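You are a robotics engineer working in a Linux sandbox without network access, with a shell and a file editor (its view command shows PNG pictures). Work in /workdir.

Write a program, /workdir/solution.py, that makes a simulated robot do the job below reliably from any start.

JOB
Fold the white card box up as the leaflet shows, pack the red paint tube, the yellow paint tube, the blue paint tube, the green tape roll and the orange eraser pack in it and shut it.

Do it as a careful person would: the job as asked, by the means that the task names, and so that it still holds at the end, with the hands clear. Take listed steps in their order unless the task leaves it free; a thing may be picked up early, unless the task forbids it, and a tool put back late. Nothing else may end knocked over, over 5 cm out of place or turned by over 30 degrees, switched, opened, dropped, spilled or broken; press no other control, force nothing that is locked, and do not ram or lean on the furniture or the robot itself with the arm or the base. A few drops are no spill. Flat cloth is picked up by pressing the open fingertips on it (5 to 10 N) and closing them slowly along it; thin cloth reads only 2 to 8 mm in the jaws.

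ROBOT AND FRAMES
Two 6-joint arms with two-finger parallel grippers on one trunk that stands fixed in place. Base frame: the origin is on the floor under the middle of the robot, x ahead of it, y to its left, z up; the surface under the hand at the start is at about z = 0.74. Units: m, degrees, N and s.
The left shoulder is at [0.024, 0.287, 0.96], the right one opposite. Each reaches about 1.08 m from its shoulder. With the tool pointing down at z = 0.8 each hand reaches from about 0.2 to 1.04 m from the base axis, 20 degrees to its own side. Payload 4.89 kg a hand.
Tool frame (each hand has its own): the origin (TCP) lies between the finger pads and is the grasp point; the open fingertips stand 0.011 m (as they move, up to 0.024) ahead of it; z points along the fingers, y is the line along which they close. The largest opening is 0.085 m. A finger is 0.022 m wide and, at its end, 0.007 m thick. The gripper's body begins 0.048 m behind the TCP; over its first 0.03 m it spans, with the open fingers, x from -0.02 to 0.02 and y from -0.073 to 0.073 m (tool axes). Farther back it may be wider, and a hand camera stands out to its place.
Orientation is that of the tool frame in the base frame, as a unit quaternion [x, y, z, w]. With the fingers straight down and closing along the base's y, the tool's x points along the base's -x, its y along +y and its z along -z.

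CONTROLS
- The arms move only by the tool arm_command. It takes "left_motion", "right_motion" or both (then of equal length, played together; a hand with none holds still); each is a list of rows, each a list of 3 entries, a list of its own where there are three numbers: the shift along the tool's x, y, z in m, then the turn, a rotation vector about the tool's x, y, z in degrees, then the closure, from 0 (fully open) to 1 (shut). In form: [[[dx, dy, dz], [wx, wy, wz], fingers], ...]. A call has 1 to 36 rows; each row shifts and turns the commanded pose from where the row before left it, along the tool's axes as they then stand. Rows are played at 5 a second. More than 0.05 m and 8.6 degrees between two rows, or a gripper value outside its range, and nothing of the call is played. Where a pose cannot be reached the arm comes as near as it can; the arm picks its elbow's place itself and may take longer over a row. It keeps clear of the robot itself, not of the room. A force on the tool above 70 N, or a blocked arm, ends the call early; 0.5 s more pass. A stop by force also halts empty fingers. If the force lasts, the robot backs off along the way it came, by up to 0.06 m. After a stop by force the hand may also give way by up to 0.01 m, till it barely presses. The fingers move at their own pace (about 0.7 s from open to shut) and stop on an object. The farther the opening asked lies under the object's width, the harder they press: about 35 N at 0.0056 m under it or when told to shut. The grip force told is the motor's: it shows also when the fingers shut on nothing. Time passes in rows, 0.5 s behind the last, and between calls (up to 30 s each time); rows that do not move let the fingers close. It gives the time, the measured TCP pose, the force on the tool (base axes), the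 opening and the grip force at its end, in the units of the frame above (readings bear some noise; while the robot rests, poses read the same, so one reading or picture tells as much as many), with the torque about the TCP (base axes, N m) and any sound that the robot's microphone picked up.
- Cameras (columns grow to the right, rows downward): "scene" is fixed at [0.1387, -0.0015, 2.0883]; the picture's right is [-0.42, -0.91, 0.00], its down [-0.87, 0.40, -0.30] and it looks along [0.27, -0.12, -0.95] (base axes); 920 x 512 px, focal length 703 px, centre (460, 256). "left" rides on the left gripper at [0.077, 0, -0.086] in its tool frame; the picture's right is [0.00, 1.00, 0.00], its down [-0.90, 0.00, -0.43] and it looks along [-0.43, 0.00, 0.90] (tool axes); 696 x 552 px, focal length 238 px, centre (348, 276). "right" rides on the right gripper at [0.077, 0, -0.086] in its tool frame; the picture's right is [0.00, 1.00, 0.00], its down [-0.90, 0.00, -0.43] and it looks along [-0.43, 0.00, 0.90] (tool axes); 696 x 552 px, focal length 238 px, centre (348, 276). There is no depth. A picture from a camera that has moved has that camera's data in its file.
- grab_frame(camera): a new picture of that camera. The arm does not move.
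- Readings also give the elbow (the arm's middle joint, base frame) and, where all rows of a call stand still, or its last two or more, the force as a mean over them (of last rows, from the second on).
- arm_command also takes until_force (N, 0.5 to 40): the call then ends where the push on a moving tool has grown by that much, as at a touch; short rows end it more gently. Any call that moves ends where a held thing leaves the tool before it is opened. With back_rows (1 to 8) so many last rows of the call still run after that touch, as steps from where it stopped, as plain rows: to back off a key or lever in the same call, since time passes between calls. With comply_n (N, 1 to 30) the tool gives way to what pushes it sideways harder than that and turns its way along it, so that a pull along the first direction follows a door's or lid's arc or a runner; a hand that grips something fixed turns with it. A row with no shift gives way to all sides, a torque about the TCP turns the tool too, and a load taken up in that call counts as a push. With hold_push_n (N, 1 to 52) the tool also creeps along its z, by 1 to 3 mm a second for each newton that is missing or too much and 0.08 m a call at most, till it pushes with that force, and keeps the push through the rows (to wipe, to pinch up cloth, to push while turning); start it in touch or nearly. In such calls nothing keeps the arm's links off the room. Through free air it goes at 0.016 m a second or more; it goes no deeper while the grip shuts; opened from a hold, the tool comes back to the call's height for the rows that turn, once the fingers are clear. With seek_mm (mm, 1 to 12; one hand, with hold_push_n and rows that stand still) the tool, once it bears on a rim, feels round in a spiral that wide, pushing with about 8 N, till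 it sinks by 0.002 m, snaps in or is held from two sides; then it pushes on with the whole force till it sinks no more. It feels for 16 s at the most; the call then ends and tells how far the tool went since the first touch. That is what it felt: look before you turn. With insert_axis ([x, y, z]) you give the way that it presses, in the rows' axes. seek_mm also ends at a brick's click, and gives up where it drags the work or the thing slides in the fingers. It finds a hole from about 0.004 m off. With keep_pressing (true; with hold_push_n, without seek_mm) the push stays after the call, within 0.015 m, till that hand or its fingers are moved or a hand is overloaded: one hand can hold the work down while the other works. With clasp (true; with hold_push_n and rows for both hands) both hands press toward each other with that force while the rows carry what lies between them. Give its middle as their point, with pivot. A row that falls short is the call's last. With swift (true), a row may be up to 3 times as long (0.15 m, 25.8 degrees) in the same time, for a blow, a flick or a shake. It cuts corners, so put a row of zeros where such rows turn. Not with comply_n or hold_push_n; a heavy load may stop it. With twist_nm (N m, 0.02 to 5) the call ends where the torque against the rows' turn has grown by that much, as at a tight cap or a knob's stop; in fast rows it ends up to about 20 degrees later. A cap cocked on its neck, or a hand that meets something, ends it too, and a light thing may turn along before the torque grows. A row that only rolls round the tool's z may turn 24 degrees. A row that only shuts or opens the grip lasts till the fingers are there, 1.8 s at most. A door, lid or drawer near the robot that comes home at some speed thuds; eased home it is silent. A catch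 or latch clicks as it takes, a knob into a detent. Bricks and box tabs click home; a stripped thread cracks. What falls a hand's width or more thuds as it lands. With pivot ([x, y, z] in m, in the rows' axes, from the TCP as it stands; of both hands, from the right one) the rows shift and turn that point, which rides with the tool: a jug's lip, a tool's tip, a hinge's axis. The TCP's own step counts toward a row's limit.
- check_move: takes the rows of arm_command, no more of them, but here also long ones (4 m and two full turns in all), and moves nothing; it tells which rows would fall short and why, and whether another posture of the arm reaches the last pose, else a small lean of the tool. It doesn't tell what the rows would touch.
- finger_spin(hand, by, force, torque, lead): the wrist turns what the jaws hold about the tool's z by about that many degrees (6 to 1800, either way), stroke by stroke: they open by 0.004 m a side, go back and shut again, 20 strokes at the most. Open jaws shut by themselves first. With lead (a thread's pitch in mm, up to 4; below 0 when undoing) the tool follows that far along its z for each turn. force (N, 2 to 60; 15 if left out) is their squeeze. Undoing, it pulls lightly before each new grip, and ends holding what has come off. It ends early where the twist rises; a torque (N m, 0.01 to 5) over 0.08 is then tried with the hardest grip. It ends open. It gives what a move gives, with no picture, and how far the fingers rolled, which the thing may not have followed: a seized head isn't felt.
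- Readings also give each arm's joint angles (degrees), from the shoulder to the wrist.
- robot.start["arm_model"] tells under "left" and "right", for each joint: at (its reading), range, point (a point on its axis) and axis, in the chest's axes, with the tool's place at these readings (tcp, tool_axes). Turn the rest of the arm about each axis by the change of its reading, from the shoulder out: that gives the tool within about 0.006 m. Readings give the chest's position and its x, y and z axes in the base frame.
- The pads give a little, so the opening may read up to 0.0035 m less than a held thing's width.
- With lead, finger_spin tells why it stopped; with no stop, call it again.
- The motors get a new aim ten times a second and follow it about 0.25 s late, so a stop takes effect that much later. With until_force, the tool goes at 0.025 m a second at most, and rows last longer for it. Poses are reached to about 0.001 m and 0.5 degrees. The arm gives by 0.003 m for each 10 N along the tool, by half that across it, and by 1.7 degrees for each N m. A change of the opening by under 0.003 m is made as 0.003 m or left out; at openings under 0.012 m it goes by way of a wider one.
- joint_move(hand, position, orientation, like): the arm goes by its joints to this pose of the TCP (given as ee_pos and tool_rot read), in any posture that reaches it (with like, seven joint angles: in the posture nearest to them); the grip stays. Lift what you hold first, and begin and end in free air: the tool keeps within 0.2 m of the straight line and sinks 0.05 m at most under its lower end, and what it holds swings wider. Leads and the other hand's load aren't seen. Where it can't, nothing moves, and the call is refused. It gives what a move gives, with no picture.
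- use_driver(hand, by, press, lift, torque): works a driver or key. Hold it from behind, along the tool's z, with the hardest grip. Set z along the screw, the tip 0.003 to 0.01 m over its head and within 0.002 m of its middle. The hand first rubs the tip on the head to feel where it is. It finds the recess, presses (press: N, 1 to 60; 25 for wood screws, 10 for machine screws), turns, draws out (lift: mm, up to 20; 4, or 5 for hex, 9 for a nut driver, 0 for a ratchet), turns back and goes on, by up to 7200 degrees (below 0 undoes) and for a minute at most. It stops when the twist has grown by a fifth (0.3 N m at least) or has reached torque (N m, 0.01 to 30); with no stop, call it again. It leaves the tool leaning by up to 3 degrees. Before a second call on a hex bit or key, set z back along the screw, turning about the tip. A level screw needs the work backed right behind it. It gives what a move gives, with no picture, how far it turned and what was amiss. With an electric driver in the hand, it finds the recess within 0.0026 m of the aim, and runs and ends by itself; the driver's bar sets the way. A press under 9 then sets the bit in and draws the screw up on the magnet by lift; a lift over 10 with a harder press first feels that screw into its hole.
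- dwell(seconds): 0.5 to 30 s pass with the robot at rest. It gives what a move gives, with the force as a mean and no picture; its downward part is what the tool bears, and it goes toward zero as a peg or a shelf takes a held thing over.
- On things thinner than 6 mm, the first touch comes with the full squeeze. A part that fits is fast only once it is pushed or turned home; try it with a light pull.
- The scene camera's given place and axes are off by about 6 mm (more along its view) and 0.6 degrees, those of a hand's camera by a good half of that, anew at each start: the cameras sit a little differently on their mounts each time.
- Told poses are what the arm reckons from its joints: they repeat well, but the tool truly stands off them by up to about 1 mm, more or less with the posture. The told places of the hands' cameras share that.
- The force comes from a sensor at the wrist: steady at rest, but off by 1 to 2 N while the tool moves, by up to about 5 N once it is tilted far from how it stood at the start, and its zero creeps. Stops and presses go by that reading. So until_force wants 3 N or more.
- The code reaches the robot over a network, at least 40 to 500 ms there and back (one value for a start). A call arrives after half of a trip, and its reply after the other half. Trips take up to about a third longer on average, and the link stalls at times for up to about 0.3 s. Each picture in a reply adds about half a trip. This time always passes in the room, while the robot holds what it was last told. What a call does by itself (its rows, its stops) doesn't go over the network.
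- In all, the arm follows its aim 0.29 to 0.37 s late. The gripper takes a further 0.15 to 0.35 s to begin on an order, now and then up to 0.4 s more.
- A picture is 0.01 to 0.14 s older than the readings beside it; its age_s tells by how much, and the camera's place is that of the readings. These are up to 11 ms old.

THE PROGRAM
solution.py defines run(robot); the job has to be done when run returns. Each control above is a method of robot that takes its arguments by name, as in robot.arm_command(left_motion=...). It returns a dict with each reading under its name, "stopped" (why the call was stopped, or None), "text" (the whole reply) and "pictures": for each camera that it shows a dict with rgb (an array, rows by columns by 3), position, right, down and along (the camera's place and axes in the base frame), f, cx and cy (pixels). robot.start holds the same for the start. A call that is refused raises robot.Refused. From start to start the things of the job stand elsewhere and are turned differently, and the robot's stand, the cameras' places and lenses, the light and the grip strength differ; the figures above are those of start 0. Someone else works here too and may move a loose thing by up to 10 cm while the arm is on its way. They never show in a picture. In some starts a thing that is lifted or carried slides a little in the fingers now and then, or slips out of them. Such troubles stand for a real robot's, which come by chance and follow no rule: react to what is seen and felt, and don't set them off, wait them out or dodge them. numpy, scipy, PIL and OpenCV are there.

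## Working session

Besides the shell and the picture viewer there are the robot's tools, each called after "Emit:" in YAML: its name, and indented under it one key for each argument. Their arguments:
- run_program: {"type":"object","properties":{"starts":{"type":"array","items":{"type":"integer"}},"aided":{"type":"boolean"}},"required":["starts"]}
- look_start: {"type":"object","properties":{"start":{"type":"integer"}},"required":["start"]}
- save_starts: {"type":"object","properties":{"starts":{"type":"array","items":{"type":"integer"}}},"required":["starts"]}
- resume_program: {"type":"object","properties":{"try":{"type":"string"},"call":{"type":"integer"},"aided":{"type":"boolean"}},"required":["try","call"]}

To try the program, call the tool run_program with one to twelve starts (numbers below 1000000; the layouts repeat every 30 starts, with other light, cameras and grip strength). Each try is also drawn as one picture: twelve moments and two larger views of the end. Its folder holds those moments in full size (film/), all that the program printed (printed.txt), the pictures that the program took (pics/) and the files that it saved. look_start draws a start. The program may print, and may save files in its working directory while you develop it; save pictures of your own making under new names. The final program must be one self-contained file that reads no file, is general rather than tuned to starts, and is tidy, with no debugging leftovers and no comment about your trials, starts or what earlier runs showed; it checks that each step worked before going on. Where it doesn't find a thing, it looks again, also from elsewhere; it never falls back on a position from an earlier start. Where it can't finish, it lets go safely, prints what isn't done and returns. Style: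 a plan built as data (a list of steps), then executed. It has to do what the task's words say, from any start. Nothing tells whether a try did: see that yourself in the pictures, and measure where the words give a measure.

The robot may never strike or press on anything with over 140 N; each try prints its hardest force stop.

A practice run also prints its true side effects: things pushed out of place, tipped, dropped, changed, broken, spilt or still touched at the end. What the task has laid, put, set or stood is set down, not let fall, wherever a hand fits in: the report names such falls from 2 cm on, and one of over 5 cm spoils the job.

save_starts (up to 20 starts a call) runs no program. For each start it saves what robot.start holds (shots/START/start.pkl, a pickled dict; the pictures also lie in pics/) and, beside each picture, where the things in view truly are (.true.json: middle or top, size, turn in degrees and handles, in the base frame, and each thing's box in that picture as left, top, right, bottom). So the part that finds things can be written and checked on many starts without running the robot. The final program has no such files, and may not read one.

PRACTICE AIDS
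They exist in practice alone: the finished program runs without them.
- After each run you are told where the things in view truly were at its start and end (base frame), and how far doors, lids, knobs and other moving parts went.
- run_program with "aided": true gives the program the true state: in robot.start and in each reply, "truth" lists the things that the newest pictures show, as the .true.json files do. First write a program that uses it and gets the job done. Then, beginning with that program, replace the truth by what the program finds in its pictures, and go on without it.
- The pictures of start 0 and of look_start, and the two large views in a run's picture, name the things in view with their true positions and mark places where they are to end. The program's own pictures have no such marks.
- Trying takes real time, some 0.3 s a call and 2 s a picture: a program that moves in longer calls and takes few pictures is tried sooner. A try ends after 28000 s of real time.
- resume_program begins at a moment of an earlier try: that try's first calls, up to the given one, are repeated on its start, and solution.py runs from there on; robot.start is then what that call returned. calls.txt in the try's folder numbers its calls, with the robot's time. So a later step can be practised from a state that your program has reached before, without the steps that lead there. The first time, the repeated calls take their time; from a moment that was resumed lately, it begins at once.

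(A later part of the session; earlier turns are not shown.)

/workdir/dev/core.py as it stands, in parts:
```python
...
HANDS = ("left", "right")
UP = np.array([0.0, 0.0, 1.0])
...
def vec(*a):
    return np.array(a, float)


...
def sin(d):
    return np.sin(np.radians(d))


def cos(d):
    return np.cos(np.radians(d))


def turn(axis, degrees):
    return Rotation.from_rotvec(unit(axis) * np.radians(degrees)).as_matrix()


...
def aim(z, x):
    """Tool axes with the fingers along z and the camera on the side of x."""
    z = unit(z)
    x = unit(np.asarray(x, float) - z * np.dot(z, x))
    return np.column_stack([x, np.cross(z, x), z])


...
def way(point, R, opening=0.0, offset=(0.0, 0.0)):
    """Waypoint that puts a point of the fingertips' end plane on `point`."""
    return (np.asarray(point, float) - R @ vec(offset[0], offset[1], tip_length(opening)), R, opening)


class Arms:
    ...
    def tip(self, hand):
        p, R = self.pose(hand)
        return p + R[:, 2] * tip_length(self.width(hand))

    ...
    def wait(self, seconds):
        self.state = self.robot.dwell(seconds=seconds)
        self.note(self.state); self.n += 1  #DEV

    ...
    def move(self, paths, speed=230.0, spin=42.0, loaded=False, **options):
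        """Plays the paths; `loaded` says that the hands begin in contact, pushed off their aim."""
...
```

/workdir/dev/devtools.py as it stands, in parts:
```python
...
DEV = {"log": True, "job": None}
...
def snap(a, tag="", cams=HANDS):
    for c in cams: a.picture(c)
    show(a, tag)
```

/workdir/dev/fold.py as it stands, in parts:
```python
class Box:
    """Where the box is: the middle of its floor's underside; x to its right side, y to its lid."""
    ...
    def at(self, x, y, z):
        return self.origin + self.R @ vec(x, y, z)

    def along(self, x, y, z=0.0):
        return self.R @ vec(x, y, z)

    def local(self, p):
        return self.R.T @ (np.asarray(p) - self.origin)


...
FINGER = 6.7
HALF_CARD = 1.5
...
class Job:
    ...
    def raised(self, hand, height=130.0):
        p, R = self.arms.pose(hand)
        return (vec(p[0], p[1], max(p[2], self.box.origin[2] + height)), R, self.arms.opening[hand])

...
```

Emit:
resume_program:
  try: "022_start8"
  call: 143
  aided: true

```text
start 8: the program ran to its end; ended at 338 s after 28 calls; force stops 0; side effects: kit box roll is still touched; kit box lid is still touched; picture: runs/031_start8/film.png
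truly, at the start (base frame, m): white card box middle [0.532, -0.016, 0.741], turned -93.0 degrees; red paint tube middle [0.536, 0.268, 0.75], turned 150.0 degrees; white card box inside top [0.533, -0.016, 0.743], turned -93.0 degrees; yellow paint tube middle [0.399, 0.303, 0.75], turned -117.0 degrees; blue paint tube middle [0.766, 0.25, 0.75], turned 175.0 degrees; green tape roll middle [0.626, -0.249, 0.749], turned -163.0 degrees; orange eraser pack middle [0.704, -0.205, 0.749], turned 163.0 degrees; brass post bar middle [0.642, 0.412, 0.778], turned -90.0 degrees; leather washer middle [0.585, 0.412, 0.758], turned 90.0 degrees; white card box right lid wing middle [0.707, -0.134, 0.741], turned to 0.0 degrees (shut 90.0, open 0.0); white card box right back ear middle [0.617, -0.14, 0.741], turned to 0.0 degrees (shut 90.0, open 0.0); leather washer middle [0.535, 0.412, 0.758], turned 90.0 degrees; fittings board middle [0.545, 0.412, 0.749], turned -90.0 degrees; white card box left back ear middle [0.629, 0.098, 0.741], turned to 0.0 degrees (shut 90.0, open 0.0); brass thumb nut middle [0.485, 0.412, 0.754], turned 90.0 degrees; white card box left side middle [0.538, 0.103, 0.741], turned to 0.0 degrees (shut 90.0, open 0.0)
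truly, at the end (base frame, m): white card box middle [0.442, 0.022, 0.744], turned -91.0 degrees; red paint tube middle [0.536, 0.268, 0.75], turned 150.0 degrees; white card box inside top [0.443, 0.022, 0.746], turned -91.0 degrees; yellow paint tube middle [0.399, 0.303, 0.75], turned -117.0 degrees; blue paint tube middle [0.766, 0.25, 0.75], turned 175.0 degrees; green tape roll middle [0.626, -0.249, 0.749], turned -163.0 degrees; orange eraser pack middle [0.704, -0.205, 0.749], turned 163.0 degrees; white card box lid flap middle [0.4, 0.022, 0.878], turned to 58.1 degrees (shut 90.0, open 0.0); white card box wall top middle [0.374, 0.022, 0.787], turned to 84.8 degrees (shut 90.0, open 0.0); white card box lid middle [0.463, 0.021, 0.837], turned to 42.2 degrees (shut 90.0, open 0.0); white card box inner wall middle [0.379, 0.022, 0.765], turned to 94.2 degrees (shut 90.0, open 0.0); white card box front wall middle [0.371, 0.022, 0.764], turned to 89.7 degrees (shut 90.0, open 0.0); white card box left side middle [0.442, 0.118, 0.767], turned to 90.5 degrees (shut 90.0, open 0.0); white card box right lid wing middle [0.448, -0.069, 0.827], turned to 96.1 degrees (shut 90.0, open 0.0); white card box back wall middle [0.509, 0.021, 0.769], turned to 90.7 degrees (shut 90.0, open 0.0); white card box right side middle [0.439, -0.075, 0.767], turned to 90.6 degrees (shut 90.0, open 0.0)
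truly, parts that move: white card box right lid wing turns from 90 (shut) to 0 (open) degrees: 0 at the start, 0 to 96.2 on the way, 96.1 at the end; white card box right back ear turns from 90 (shut) to 0 (open) degrees: 0 at the start, 0 to 95.3 on the way, 95.3 at the end; white card box left back ear turns from 90 (shut) to 0 (open) degrees: 0 at the start, 0 to 94.2 on the way, 94.2 at the end; white card box left side turns from 90 (shut) to 0 (open) degrees: 0 at the start, 0 to 90.5 on the way, 90.5 at the end; white card box lid turns from 90 (shut) to 0 (open) degrees: 0 at the start, 0 to 42.2 on the way, 42.2 at the end; white card box left lid wing turns from 90 (shut) to 0 (open) degrees: 96.5 at the start, 96.4 to 96.5 on the way, 96.4 at the end; white card box back wall turns from 90 (shut) to 0 (open) degrees: -0 at the start, -0.1 to 90.7 on the way, 90.7 at the end; white card box lid flap turns from 90 (shut) to 0 (open) degrees: 0 at the start, 0 to 100.7 on the way, 58.1 at the end
hinge [ 30.  242.7   1.5]
   (6) first box [0.44, 0.021, 0.742] -91.0 0 iw=94 lbe=94 llw=96 ls=90 lf=26 rbe=95 rlw=96 rs=91
[6] t=286 r tip(31.4 284.9 14.8) e(1.4 4.2 2.6) F(2.3 12.9 -0.3) w0.0  
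   (7) ajar box [0.44, 0.021, 0.742] -91.0 0 iw=94 lbe=94 llw=96 ls=90 lf=7 rbe=95 rlw=96 rs=91
   (8) second box [0.44, 0.021, 0.742] -91.0 0 iw=94 lbe=94 llw=96 ls=90 lf=43 rbe=95 rlw=96 rs=91
[8] t=293 r tip(30.5 278.1 18.7) e(0.6 1.3 -0.6) F(0.8 4.2 -2.9) w0.0  
   (9) reached box [0.44, 0.021, 0.742] -91.0 0 iw=94 lbe=94 llw=96 ls=90 lf=100 rbe=95 rlw=96 rs=91
[9] t=296 r tip(30.2 247.0 28.7) e(0.3 1.2 1.9) F(1.5 4.3 0.7) w0.0  
[10] t=302 r tip(30.2 246.6 28.6) e(0.3 0.9 1.8) F(1.8 3.6 0.8) w0.0  
   (10) over box [0.44, 0.021, 0.742] -91.0 0 iw=94 lbe=94 llw=96 ls=90 lf=101 rbe=95 rlw=96 rs=91
   (11) rest box [0.44, 0.021, 0.742] -91.0 0 iw=94 lbe=94 llw=96 ls=90 lf=58 rbe=95 rlw=96 rs=91
[14] t=314 l tip(-45.3 -56.0 51.8) e(0.5 0.0 5.9) F(-0.8 -0.8 17.9) w0.0  
   (17) pinch flap box [0.441, 0.022, 0.742] -91.0 0 fw=89 iw=94 lbe=94 llw=96 ls=90 lf=61 rlw=96 wt=85
   (19) 75 box [0.441, 0.021, 0.742] -91.0 1 fw=89 iw=94 lbe=94 llw=96 ls=90 l=12 lf=59 rlw=96 wt=85
   (23) let go box [0.442, 0.021, 0.742] -91.0 0 fw=89 iw=94 lbe=94 ls=90 lf=58 rfe=90 rlw=96 wt=85
   (25) 90 box [0.441, 0.022, 0.744] -91.0 2 fw=90 iw=94 llw=96 ls=90 l=8 lf=58 rfe=90 rlw=96 wt=85
   (28) over box [0.442, 0.022, 0.744] -91.0 2 bw=91 fw=90 iw=94 lbe=94 ls=90 l=42 lf=58 rlw=96 wt=85
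```

```bash
cd /workdir; ls; wc -l dev/*.py
```

```text
dev
pics
runs
shots
solution.py
start0
  146 dev/core.py
   17 dev/devtools.py
   19 dev/e1.py
   27 dev/e2.py
    6 dev/e3.py
   20 dev/e4.py
   36 dev/e5.py
   28 dev/e5_lid.py
  192 dev/fold.py
   86 dev/lib0.py
   16 dev/mont.py
   14 dev/vis.py
  607 total
```

```bash
cd /workdir/dev; cat core.py devtools.py
```

```text
import numpy as np
import cv2
from scipy.spatial.transform import Rotation

HANDS = ("left", "right")
UP = np.array([0.0, 0.0, 1.0])
FULL = 85.3
SHOULDER = {"left": np.array([24.0, 287.0]), "right": np.array([24.0, -287.0])}


def vec(*a):
    return np.array(a, float)


def unit(v):
    v = np.asarray(v, float)
    return v / np.linalg.norm(v)


def sin(d):
    return np.sin(np.radians(d))


def cos(d):
    return np.cos(np.radians(d))


def turn(axis, degrees):
    return Rotation.from_rotvec(unit(axis) * np.radians(degrees)).as_matrix()


def angle_between(a, b):
    return np.degrees(Rotation.from_matrix(a.T @ b).magnitude())


def aim(z, x):
    """Tool axes with the fingers along z and the camera on the side of x."""
    z = unit(z)
    x = unit(np.asarray(x, float) - z * np.dot(z, x))
    return np.column_stack([x, np.cross(z, x), z])


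def other(hand):
    return HANDS[hand == "left"]


def own_side(hand):
    return vec(0, 1 if hand == "left" else -1, 0)


def tip_length(opening):
    return 24.2 - 61.0 * (1 - np.sqrt(1 - ((opening / 2 - 5) / 61.0) ** 2))


def way(point, R, opening=0.0, offset=(0.0, 0.0)):
    """Waypoint that puts a point of the fingertips' end plane on `point`."""
    return (np.asarray(point, float) - R @ vec(offset[0], offset[1], tip_length(opening)), R, opening)


class Arms:
    """Both arms, driven through waypoints (TCP place, tool axes, opening) in the base frame, mm."""

    def __init__(self, robot):
        self.robot = robot
        self.state = robot.start
        self.aimed = {h: self.pose(h) for h in HANDS}
        self.opening = {h: min(self.width(h), FULL) for h in HANDS}
        self.truth = {}; self.note(robot.start); self.n = 0  #DEV

    def note(self, rep):  #DEV
        self.seen = [t["name"] for t in rep.get("truth") or []]  #DEV
        self.truth.update({t["name"]: t for t in rep.get("truth") or []})  #DEV

    def pose(self, hand):
        return (1000 * np.array(self.state[hand + "_ee_pos"]),
                Rotation.from_quat(self.state[hand + "_tool_rot"]).as_matrix())

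    def tip(self, hand):
        p, R = self.pose(hand)
        return p + R[:, 2] * tip_length(self.width(hand))

    def width(self, hand):
        return 1000 * self.state[hand + "_width"]

    def force(self, hand):
        return np.array(self.state[hand + "_contact_force"])

    def wait(self, seconds):
        self.state = self.robot.dwell(seconds=seconds)
        self.note(self.state); self.n += 1  #DEV

    def picture(self, camera):
        rep = self.robot.grab_frame(camera=camera); self.note(rep); self.n += 1  #DEV
        return rep["pictures"][camera]

    def _sample(self, paths, speed, spin):
        now = {h: (*self.aimed[h], self.opening[h]) for h in paths}
        rows = {h: [] for h in paths}
        for i in range(max(map(len, paths.values()))):
            goal = {h: path[min(i, len(path) - 1)] for h, path in paths.items()}
            count = int(np.ceil(max(max(np.linalg.norm(goal[h][0] - now[h][0]) / min(speed / 5, 48),
                                        angle_between(now[h][1], goal[h][1]) / min(spin / 5, 8.4), 0.5)
                                    for h in paths)))
            for h in paths:
                (p, R, w), (q, Q, v) = now[h], goal[h]
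                roll = Rotation.from_matrix(R.T @ Q).as_rotvec()
                rows[h] += [(p + (q - p) * t, R @ Rotation.from_rotvec(roll * t).as_matrix(), w + (v - w) * t)
                            for t in np.arange(1, count + 1) / count]
            now = goal
        return rows

    def move(self, paths, speed=230.0, spin=42.0, loaded=False, **options):
        """Plays the paths; `loaded` says that the hands begin in contact, pushed off their aim."""
        if not loaded:
            self.aimed.update({h: self.pose(h) for h in paths})
        rows = self._sample(paths, speed, spin)
        for first in range(0, max(map(len, rows.values())), 36):
            motion = {}
            for h in paths:
                motion[h + "_motion"] = []
                for q, Q, w in rows[h][first:first + 36]:
                    p, R = self.aimed[h]
                    motion[h + "_motion"].append([(R.T @ (q - p) / 1000).tolist(),
                                                  Rotation.from_matrix(R.T @ Q).as_rotvec(degrees=True).tolist(),
                                                  float(np.clip(1 - w / FULL, 0, 1))])
                    self.aimed[h], self.opening[h] = (q, Q), w
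            self.state = self.robot.arm_command(**motion, **options)
            self.note(self.state); self.n += 1; devlog(self, paths)  #DEV
            if self.state["stopped"] or "short by" in self.state["text"]:
                self.aimed.update({h: self.pose(h) for h in paths})
                return False
        return True

    def roll(self, hand, p, R):
        """How far the camera stands round from facing its shoulder; the wrist ends near 175 degrees."""
        home = SHOULDER[hand] - p[:2]
        x = Rotation.align_vectors([-UP], [R[:, 2]])[0].apply(R[:, 0])
        return np.degrees(np.arctan2(home[0] * x[1] - home[1] * x[0], home @ x[:2]))

    def route(self, hand, goal):
        """Two waypoints to `goal` that turn the wrist the way that it can go."""
        (p, R), (q, Q, w) = self.pose(hand), goal
        middle = (p + q) / 2
        home = vec(*(SHOULDER[hand] - middle[:2]), 0)
        roll = (self.roll(hand, p, R) + self.roll(hand, q, Q)) / 2
        return [(middle, aim(R[:, 2] + Q[:, 2], turn(UP, roll) @ home), w), goal]
np.set_printoptions(precision=1, suppress=True, linewidth=160)
DEV = {"log": True, "job": None}
def devlog(a, paths, force=False):
    J = DEV["job"]; st = a.state["stopped"]; txt = a.state["text"]
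    extra = " ".join(l for l in txt.split("\n") if any(k in l for k in ("sound", "heard", "short", "click")))[:160]
    if not (DEV["log"] or st or extra or force): return
    f = lambda v: "(" + " ".join(f"{x:.1f}" for x in v) + ")"
    print(f"[{a.n}] t={a.state['time']:.0f}", " | ".join(
        f"{h[0]} tip{f(J.box.local(a.tip(h)))} e{f(J.box.R.T @ (a.pose(h)[0] - a.aimed[h][0]))} F{f(J.box.R.T @ a.force(h))} w{a.width(h):.1f}" for h in paths), (st or "")[:110], extra)
def show(a, tag=""):
    t = a.truth.get("white card box", {})
    print(f"   ({a.n})", tag, "box", t.get("centre"), t.get("yaw"), t.get("tilt"), " ".join(
        "".join(w[0] for w in n[15:].split()) + "=%.0f" % a.truth[n]["now"] for n in sorted(a.seen)
        if "now" in a.truth[n] and n.startswith("white") and abs(a.truth[n]["now"]) > 0.5))
def snap(a, tag="", cams=HANDS):
    for c in cams: a.picture(c)
    show(a, tag)
```

```bash
cd /workdir/dev; cat fold.py; echo ------; cat e5.py
```

```text
class Box:
    """Where the box is: the middle of its floor's underside; x to its right side, y to its lid."""

    def __init__(self, origin, yaw):
        self.origin, self.yaw, self.R = np.asarray(origin, float), yaw, turn(UP, yaw)

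    def at(self, x, y, z):
        return self.origin + self.R @ vec(x, y, z)

    def along(self, x, y, z=0.0):
        return self.R @ vec(x, y, z)

    def local(self, p):
        return self.R.T @ (np.asarray(p) - self.origin)


HALF_TIP = 11.0
FINGER = 6.7
HALF_CARD = 1.5
HEEL = (-HALF_TIP, 0)


class Crease:
    """A crease with a shut hand that works on its panel from outside; `camera` is the tool's x."""

    def __init__(self, hinge, out, camera):
        self.hinge, self.out, self.upright = hinge, out, aim(-UP, camera)
        self.nose = -(self.upright.T @ out)[:2] * (HALF_TIP, FINGER)

    def axes(self, lean):
        return turn(np.cross(UP, self.out), lean) @ self.upright

    def corner(self, reach, height, lean=0.0):
        return way(self.hinge + reach * self.out + height * UP, self.axes(lean), 0.0, self.nose)

    def on_panel(self, angle, radius, lean):
        return self.corner(radius * cos(angle) + HALF_CARD * sin(angle),
                           radius * sin(angle) - HALF_CARD * cos(angle), lean)


class Job:
    def __init__(self, robot):
        self.arms = Arms(robot)
        self.box = None
        self.holding = None
        DEV["job"] = self  #DEV

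    def locate(self):
        t = self.arms.truth["white card box"]
        self.box = Box([t["centre"][0] * 1000, t["centre"][1] * 1000, 740.0], t["yaw"])

    def raised(self, hand, height=130.0):
        p, R = self.arms.pose(hand)
        return (vec(p[0], p[1], max(p[2], self.box.origin[2] + height)), R, self.arms.opening[hand])

    def hold(self, hand, spot, ready, away=None, lean=35):
        """`hand` comes to press the card down at `spot`, while the other one goes to `ready`."""
        arms = self.arms
        away = unit(self.box.along(*(away or (-1 if hand == "left" else 1, 0))))
        R = aim(-sin(lean) * away - cos(lean) * UP, -away)
        spot = self.box.at(*spot, 0)
        arms.move({h: [self.raised(h)] for h in HANDS}, loaded=True)
        arms.move({hand: arms.route(hand, way(spot + 110 * UP, R, 0, HEEL)) + [way(spot + 12 * UP, R, 0, HEEL)],
                   other(hand): arms.route(other(hand), ready)})
        arms.move({hand: [way(spot - 6 * UP, R, 0, HEEL)]}, speed=30)

    def feel_edge(self, hand, crease, length):
        """Slides a fingertip along the table against the panel's edge and moves the hinge to suit."""
        arms = self.arms
        arms.move({hand: [crease.corner(length + 7, 60), crease.corner(length + 7, 5)]})
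        path = [crease.corner(length + 6, -2)]
        for reach in length - np.arange(3.5, 13, 3):
            arms.move({hand: path + [crease.corner(reach, -2)]}, speed=20, loaded=not path)
            path = []
            if arms.force(hand) @ crease.out > 5:
                crease.hinge = crease.hinge + crease.out * (crease.out @ (arms.pose(hand)[0] - crease.corner(length, -2)[0]))
                return
        raise RuntimeError("no edge")

    def pry(self, hand, crease, length, top=45, preload=6.5, first=28):
        """Raises a flat panel by its edge: a small lift leaves it ajar, a second one gets under it."""
        arms = self.arms
        self.feel_edge(hand, crease, length)
        print("hinge", self.box.local(crease.hinge))  #DEV
        radius = length - preload
        engage = [crease.corner(radius, -2)] * 2
        arc = [crease.on_panel(a, radius, a / 3) for a in np.linspace(0, first, 7)[1:]]
        arms.move({hand: engage + arc}, speed=20, loaded=True)
        show(arms, "first"); devlog(arms, [hand], True)  #DEV
        arms.move({hand: [crease.on_panel(first, length + 4, first / 3), crease.corner(length + 5, 1)]}, speed=30, loaded=True)
        show(arms, "ajar")  #DEV
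        radius = length - 4
        engage = [crease.corner(radius, -2)]
        arc = [crease.on_panel(a, radius, min(a, 20)) for a in np.arange(3, top + 1, 3)]
        arms.move({hand: [crease.corner(length + 3, -2)] + engage + engage + arc}, speed=25)
        show(arms, "second"); devlog(arms, [hand], True)  #DEV

    def overfold(self, hand, crease, radius, angle, seconds=6):
        arms = self.arms
        arc = [crease.on_panel(a, radius, np.clip(160 - a, 0, 20)) for a in np.linspace(70, angle, 12)]
        arms.move({hand: arc}, speed=40, loaded=True)
        show(arms, "reached"); devlog(arms, [hand], True)  #DEV
        arms.wait(seconds)
        devlog(arms, [hand], True)  #DEV
        show(arms, "over")  #DEV
        arms.move({hand: arc[::-2] + [crease.on_panel(55, radius + 25, 20), crease.corner(radius + 15, 75, 10)]}, speed=60, loaded=True)

    def side(self, s):
        out = self.box.along(s, 0)
        hand = "left" if out[1] > 0 else "right"
        crease = Crease(self.box.at(s * 96.5, 0, HALF_CARD), out, out)
        self.hold(other(hand), (-s * 25, 0), crease.corner(51, 100))
        snap(self.arms)  #DEV
        self.pry(hand, crease, 45)
        self.overfold(hand, crease, 39, 162)
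        show(self.arms, "rest")  #DEV

    def ear_path(self, hand, s, e, angle):
        box = self.box
        flat = box.along(0, e)
        R = Crease(box.origin, box.along(s, 0), box.along(s, 0)).axes(5)

        def pushing(a, gap=0.0, radius=33.0):
            lean = np.interp(a, (40, 85, 120), (90, 78, 82))
            up = box.along(s * cos(lean), 0, sin(lean))
            inward = box.along(-s * sin(lean), 0, cos(lean))
            hinge = box.at(s * 96.5, e * 65.6, HALF_CARD) + 16 * up
            normal = cos(a) * inward - sin(a) * flat
            thick = HALF_TIP * abs(cos(a)) + 8 * abs(sin(a))
            return way(hinge + radius * (cos(a) * flat + sin(a) * inward) - (HALF_CARD + thick + gap) * normal, R)
        above = lambda w: (w[0] + 48 * UP, w[1], w[2])
        start = pushing(-45, 6)
        return ([above(start), start], [pushing(a) for a in np.linspace(-45, angle, 20)],
                [pushing(a) for a in np.linspace(angle, 70, 7)[1:]] + [above(pushing(70))])

    def ears(self, s, first_hold):
        hand = "left" if self.box.along(s, 0)[1] > 0 else "right"
        for e, angle in ((1, 162), (-1, 154)):
            approach, sweep, back = self.ear_path(hand, s, e, angle)
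            if first_hold and e == 1:
                self.hold(other(hand), (-s * 25, 0), (approach[0][0] + 30 * UP, *approach[0][1:]))
            self.arms.move({hand: approach})
            self.arms.move({hand: sweep}, speed=60)
            self.arms.wait(5)
            snap(self.arms, "ear over")  #DEV
            self.arms.move({hand: back}, speed=80, loaded=True)
            show(self.arms, "ear rest")  #DEV

    def front(self):
        arms, box = self.arms, self.box
        hand, x = "right", 24
        crease = Crease(box.at(x, -69, HALF_CARD), box.along(0, -1), box.along(1, 0))
        self.hold(other(hand), (-42, 10), crease.corner(101, 100), (-0.4, 1), 25)
        snap(self.arms)  #DEV
        self.pry(hand, crease, 95.3, top=48, preload=4.0)
        for a, r in ((55, 86), (62, 82), (70, 80), (80, 80), (90, 80)):
            arms.move({hand: [crease.on_panel(a, r, 20 if a < 80 else 10)]}, speed=40, loaded=True)
            show(arms, a)  #DEV
        snap(self.arms)  #DEV
        self.roll_over(hand, crease, x)

    def roll_over(self, hand, crease, x):
        arms, box = self.arms, self.box

        def on_inner(a, r=30.0):
            return (-67 + 6.1 * sin(a / 2) + r * sin(a) - HALF_CARD * cos(a),
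                    46.8 + 6.1 * cos(a / 2) + r * cos(a) + HALF_CARD * sin(a))
        for a in (15, 30, 45, 60, 72, 84):
            y, z = on_inner(a)
            arms.move({hand: [crease.corner(-69 - y, z - HALF_CARD, 0)]}, speed=30, loaded=True)
            show(arms, a)  #DEV
        snap(self.arms)  #DEV
        inner = y - FINGER
        jaws = lambda pad, z, w: way(box.at(x, pad - w / 2, z), crease.upright, w)
        arms.move({hand: [jaws(inner, z, w) for w in np.linspace(0, 36, 10)]}, speed=30, loaded=True)
        snap(self.arms, "open")  #DEV
        for z in (45, 35, 27, 20):
            arms.move({hand: [jaws(inner, z, 36)]}, speed=30, loaded=True)
            show(arms, z)  #DEV
        snap(self.arms, "down")  #DEV
        for w in (30, 25, 20, 16, 12, 9):
            arms.move({hand: [jaws(-70.5 + w, 20, w)] * 3}, speed=30, loaded=True)
            show(arms, w); print(arms.state[hand + "_finger_force"])  #DEV
        snap(self.arms, "pinched")  #DEV

    def flap(self, hinge, out, camera, length, angle, hand, spot, away):
        crease = Crease(self.box.at(*hinge, HALF_CARD), self.box.along(*out), self.box.along(*camera))
        self.hold(other(hand), spot, crease.corner(length + 6, 100), away)
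        snap(self.arms)  #DEV
        self.pry(hand, crease, length)
        self.overfold(hand, crease, length - 6, angle)
        show(self.arms, "rest")  #DEV
------
def run(robot):
    J=Job(robot); arms=a=J.arms
    box=J.box=Box([441,20,740.],-90)
    a.opening={'left':0.0,'right':0.0}; hand='right'
    DEV['log']=False; length=36.0
    p,R=a.pose('left'); a.move({'left':[(p-5*UP,R,0)]},speed=20,loaded=True)
    cr = Crease(box.at(30,242, HALF_CARD), box.along(0,1), box.along(0,-1))
    a.move({hand:a.route(hand,cr.corner(43,70))})
    a.picture('right')
    J.pry(hand,cr,36.0); J.overfold(hand,cr,30,107); show(a,'rest')
    def flap(theta,w,d=0):
        T=turn(box.along(1,0),theta); up=box.along(0,cos(62),sin(62))
        R=T@aim(-up,box.along(1,0))
        return way(box.at(25,69,1.5)+T@(box.along(0,173)+(16+d)*up),R,w)
    away=unit(box.along(-1,-0.7)); R=aim(-sin(35)*away-cos(35)*UP, box.along(0,-1))
    low=np.array([-HALF_TIP*np.sign(R[2,0]),-FINGER*np.sign(R[2,1])])
    top=lambda z: way(box.at(-50,-66.5,48.3+z),R,0,low)
    a.move({h:[J.raised(h)] for h in HANDS},loaded=True)
    a.move({'left':a.route('left',top(70))+[top(8)],'right':a.route('right',flap(0,25,70))})
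    DEV['log']=True
    a.move({'left':[top(-9)]},speed=30)
    DEV['log']=False
    a.move({hand:[flap(0,25)]+[flap(0,0)]*5})
    snap(a,'pinch flap')
    a.move({hand:[flap(t,0) for t in np.linspace(0,75,16)[1:]]},speed=100,loaded=True); a.wait(2); show(a,75)
    a.move({hand:[flap(t,0) for t in np.linspace(75,30,8)[1:]]},speed=100,loaded=True)
    a.move({hand:[flap(30,25)]*4+[flap(30,25,50)]},loaded=True); snap(a,'let go')
    cr = Crease(box.at(20,69, HALF_CARD), box.along(0,1), box.along(1,0))
    def carry(t,lean=35,gap=0):
        e=max(t,90-lean)
        return cr.corner(174*cos(t)-18*cos(e)+gap,174*sin(t)-18*sin(e),lean)
    a.move({hand:[cr.corner(185,160,20),carry(24,35,30),carry(24,35,8)]})
    a.move({hand:[carry(an,np.interp(an,(45,90),(35,20))) for an in range(30,91,10)]},speed=80,loaded=True); show(a,90)
    cr = Crease(box.at(20,69, 46.3), box.along(0,1), box.along(1,0))
    a.move({hand:[cr.on_panel(an,108,np.interp(an,(90,135),(20,0))) for an in (100,112,124,135)]},speed=80,loaded=True)
    snap(a,'over',('left','right'))
```

```bash
cd /workdir; ls runs | tail -3; ls runs/031_start8 runs/031_start8/pics runs/031_start8/film; tail -12 runs/031_start8/calls.txt | cut -c1-200; cat dev/mont.py; cat runs/031_start8/printed.txt | tail -20
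```

```text
029_start8
030_start8
031_start8
runs/031_start8:
calls.txt
film
film.png
pics
printed.txt
solution.py

runs/031_start8/film:
00_275s.png
01_275s.png
02_293s.png
03_293s.png
04_293s.png
05_309s.png
06_309s.png
07_327s.png
08_327s.png
09_327s.png
10_338s.png
11_338s.png

runs/031_start8/pics:
186_right.json
186_right.png
201_left.json
201_left.png
202_right.json
202_right.png
208_left.json
208_left.png
209_right.json
209_right.png
213_left.json
213_left.png
214_right.json
214_right.png
160 317.1 s grab_frame
161 320.9 s arm_command
162 323.5 s dwell
163 327.2 s arm_command
164 329.5 s arm_command
165 329.6 s grab_frame
166 329.7 s grab_frame
167 331.9 s arm_command
168 335.4 s arm_command
169 337.9 s arm_command
170 337.9 s grab_frame
171 338.1 s grab_frame
import sys,glob
from PIL import Image
# usage: mont.py RUNPREFIX i j k ... (indices into sorted pics; f3 = film frame 3) [s=scale]
d=glob.glob(f'/workdir/runs/{sys.argv[1]}_*')[0]
P=sorted(glob.glob(d+'/pics/*.png')); F=sorted(glob.glob(d+'/film/*.png'))
sc=1.0; cols=2; fs=[]
for a in sys.argv[2:]:
    if a.startswith('s='): sc=float(a[2:])
    elif a.startswith('c='): cols=int(a[2:])
    elif a[0]=='f': fs.append(F[int(a[1:])])
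    else: fs.append(P[int(a)])
ims=[Image.open(f).convert('RGB') for f in fs]; ims=[i.resize((int(i.width*sc),int(i.height*sc)),Image.LANCZOS) for i in ims]
w=max(i.width for i in ims); h=max(i.height for i in ims); cols=min(cols,len(ims))
W=Image.new('RGB',(w*cols,h*((len(ims)+cols-1)//cols)))
for k,i in enumerate(ims): W.paste(i,((k%cols)*w,(k//cols)*h))
W.save('/workdir/pics/m.png'); print([f.split('/')[-1] for f in fs],len(P))
hinge [ 30.  242.7   1.5]
   (6) first box [0.44, 0.021, 0.742] -91.0 0 iw=94 lbe=94 llw=96 ls=90 lf=26 rbe=95 rlw=96 rs=91
[6] t=286 r tip(31.4 284.9 14.8) e(1.4 4.2 2.6) F(2.3 12.9 -0.3) w0.0  
   (7) ajar box [0.44, 0.021, 0.742] -91.0 0 iw=94 lbe=94 llw=96 ls=90 lf=7 rbe=95 rlw=96 rs=91
   (8) second box [0.44, 0.021, 0.742] -91.0 0 iw=94 lbe=94 llw=96 ls=90 lf=43 rbe=95 rlw=96 rs=91
[8] t=293 r tip(30.5 278.1 18.7) e(0.6 1.3 -0.6) F(0.8 4.2 -2.9) w0.0  
   (9) reached box [0.44, 0.021, 0.742] -91.0 0 iw=94 lbe=94 llw=96 ls=90 lf=100 rbe=95 rlw=96 rs=91
[9] t=296 r tip(30.2 247.0 28.7) e(0.3 1.2 1.9) F(1.5 4.3 0.7) w0.0  
[10] t=302 r tip(30.2 246.6 28.6) e(0.3 0.9 1.8) F(1.8 3.6 0.8) w0.0  
   (10) over box [0.44, 0.021, 0.742] -91.0 0 iw=94 lbe=94 llw=96 ls=90 lf=101 rbe=95 rlw=96 rs=91
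   (11) rest box [0.44, 0.021, 0.742] -91.0 0 iw=94 lbe=94 llw=96 ls=90 lf=58 rbe=95 rlw=96 rs=91
[14] t=314 l tip(-45.3 -56.0 51.8) e(0.5 0.0 5.9) F(-0.8 -0.8 17.9) w0.0  
   (17) pinch flap box [0.441, 0.022, 0.742] -91.0 0 fw=89 iw=94 lbe=94 llw=96 ls=90 lf=61 rlw=96 wt=85
   (19) 75 box [0.441, 0.021, 0.742] -91.0 1 fw=89 iw=94 lbe=94 llw=96 ls=90 l=12 lf=59 rlw=96 wt=85
   (23) let go box [0.442, 0.021, 0.742] -91.0 0 fw=89 iw=94 lbe=94 ls=90 lf=58 rfe=90 rlw=96 wt=85
   (25) 90 box [0.441, 0.022, 0.744] -91.0 2 fw=90 iw=94 llw=96 ls=90 l=8 lf=58 rfe=90 rlw=96 wt=85
   (28) over box [0.442, 0.022, 0.744] -91.0 2 bw=91 fw=90 iw=94 lbe=94 ls=90 l=42 lf=58 rlw=96 wt=85
```

View /workdir/start0/pics/000_scene.png

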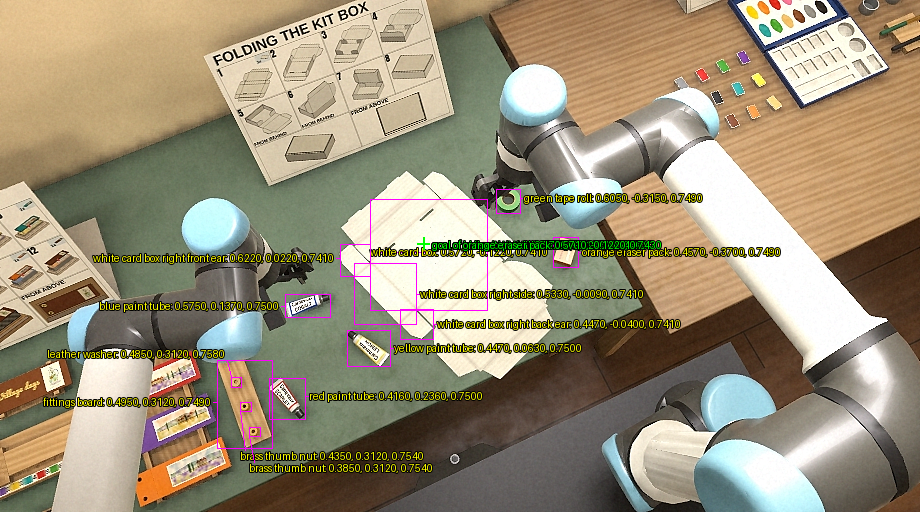

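```bash
cd /workdir; python3 dev/mont.py 031 -2 -1 f11 s=0.9 c=2
```

```text
['213_left.png', '214_right.png', '11_338s.png'] 7
```

View /workdir/pics/m.png

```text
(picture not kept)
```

```bash
cd /workdir/dev; cat > e6.py <<'EOF'
def run(robot):
    J=Job(robot); arms=a=J.arms
    box=J.box=Box([442,22,740.],-91)
    a.opening={'left':0.0,'right':0.0}; hand='right'
    DEV['log']=True
    def on_flap(g,phi,r,lean,gap=0):
        H=vec(69-128.2*cos(g),46.3+128.2*sin(g)); d=vec(-cos(g-phi),sin(g-phi)); n=vec(d[1],-d[0])
        P=H+r*d+(HALF_CARD+gap)*n
        R=turn(box.along(1,0),lean)@aim(-UP,box.along(1,0))
        off=(R.T@box.along(0,cos(lean),sin(lean)))[:2]*FINGER
        return way(box.at(20,*P),R,0,off)
    print(box.local(a.tip(hand)))
    a.move({hand:[on_flap(38,58,-6,0),on_flap(38,58,20,0)]},speed=40); snap(a,'on flap',('right',))
    for g,phi,r,lean in ((34,72,22,5),(29,85,22,10),(24,97,22,15),(19,103,20,20),(15,101,17,20),(13,99,15,20)):
        a.move({hand:[on_flap(g,phi,r,lean)]},speed=30,loaded=True); snap(a,(g,phi),('left',))
    snap(a,'tucked')
    a.move({hand:[on_flap(13,99,15,20,10)]},speed=30,loaded=True); snap(a,'released',('left',))
    a.move({hand:[way(box.at(20,-75,110),aim(-UP,box.along(1,0))),way(box.at(20,-45,110),aim(-UP,box.along(1,0)))]})
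    snap(a,'above')
    for z in (70,58,50,44):
        a.move({hand:[way(box.at(20,-45,z),aim(-UP,box.along(1,0)))]},speed=30,loaded=True); snap(a,z,('left',))
    a.wait(6)
    a.move({hand:[way(box.at(20,-45,60),aim(-UP,box.along(1,0)))]},speed=20,loaded=True); snap(a,'up',('left',))
    a.move({h:[J.raised(h,220)] for h in HANDS},loaded=True); snap(a,'clear')
    a.wait(10); snap(a,'end',('scene',))
EOF
cat core.py devtools.py fold.py e6.py > ../solution.py
```

```text
(no output)
```

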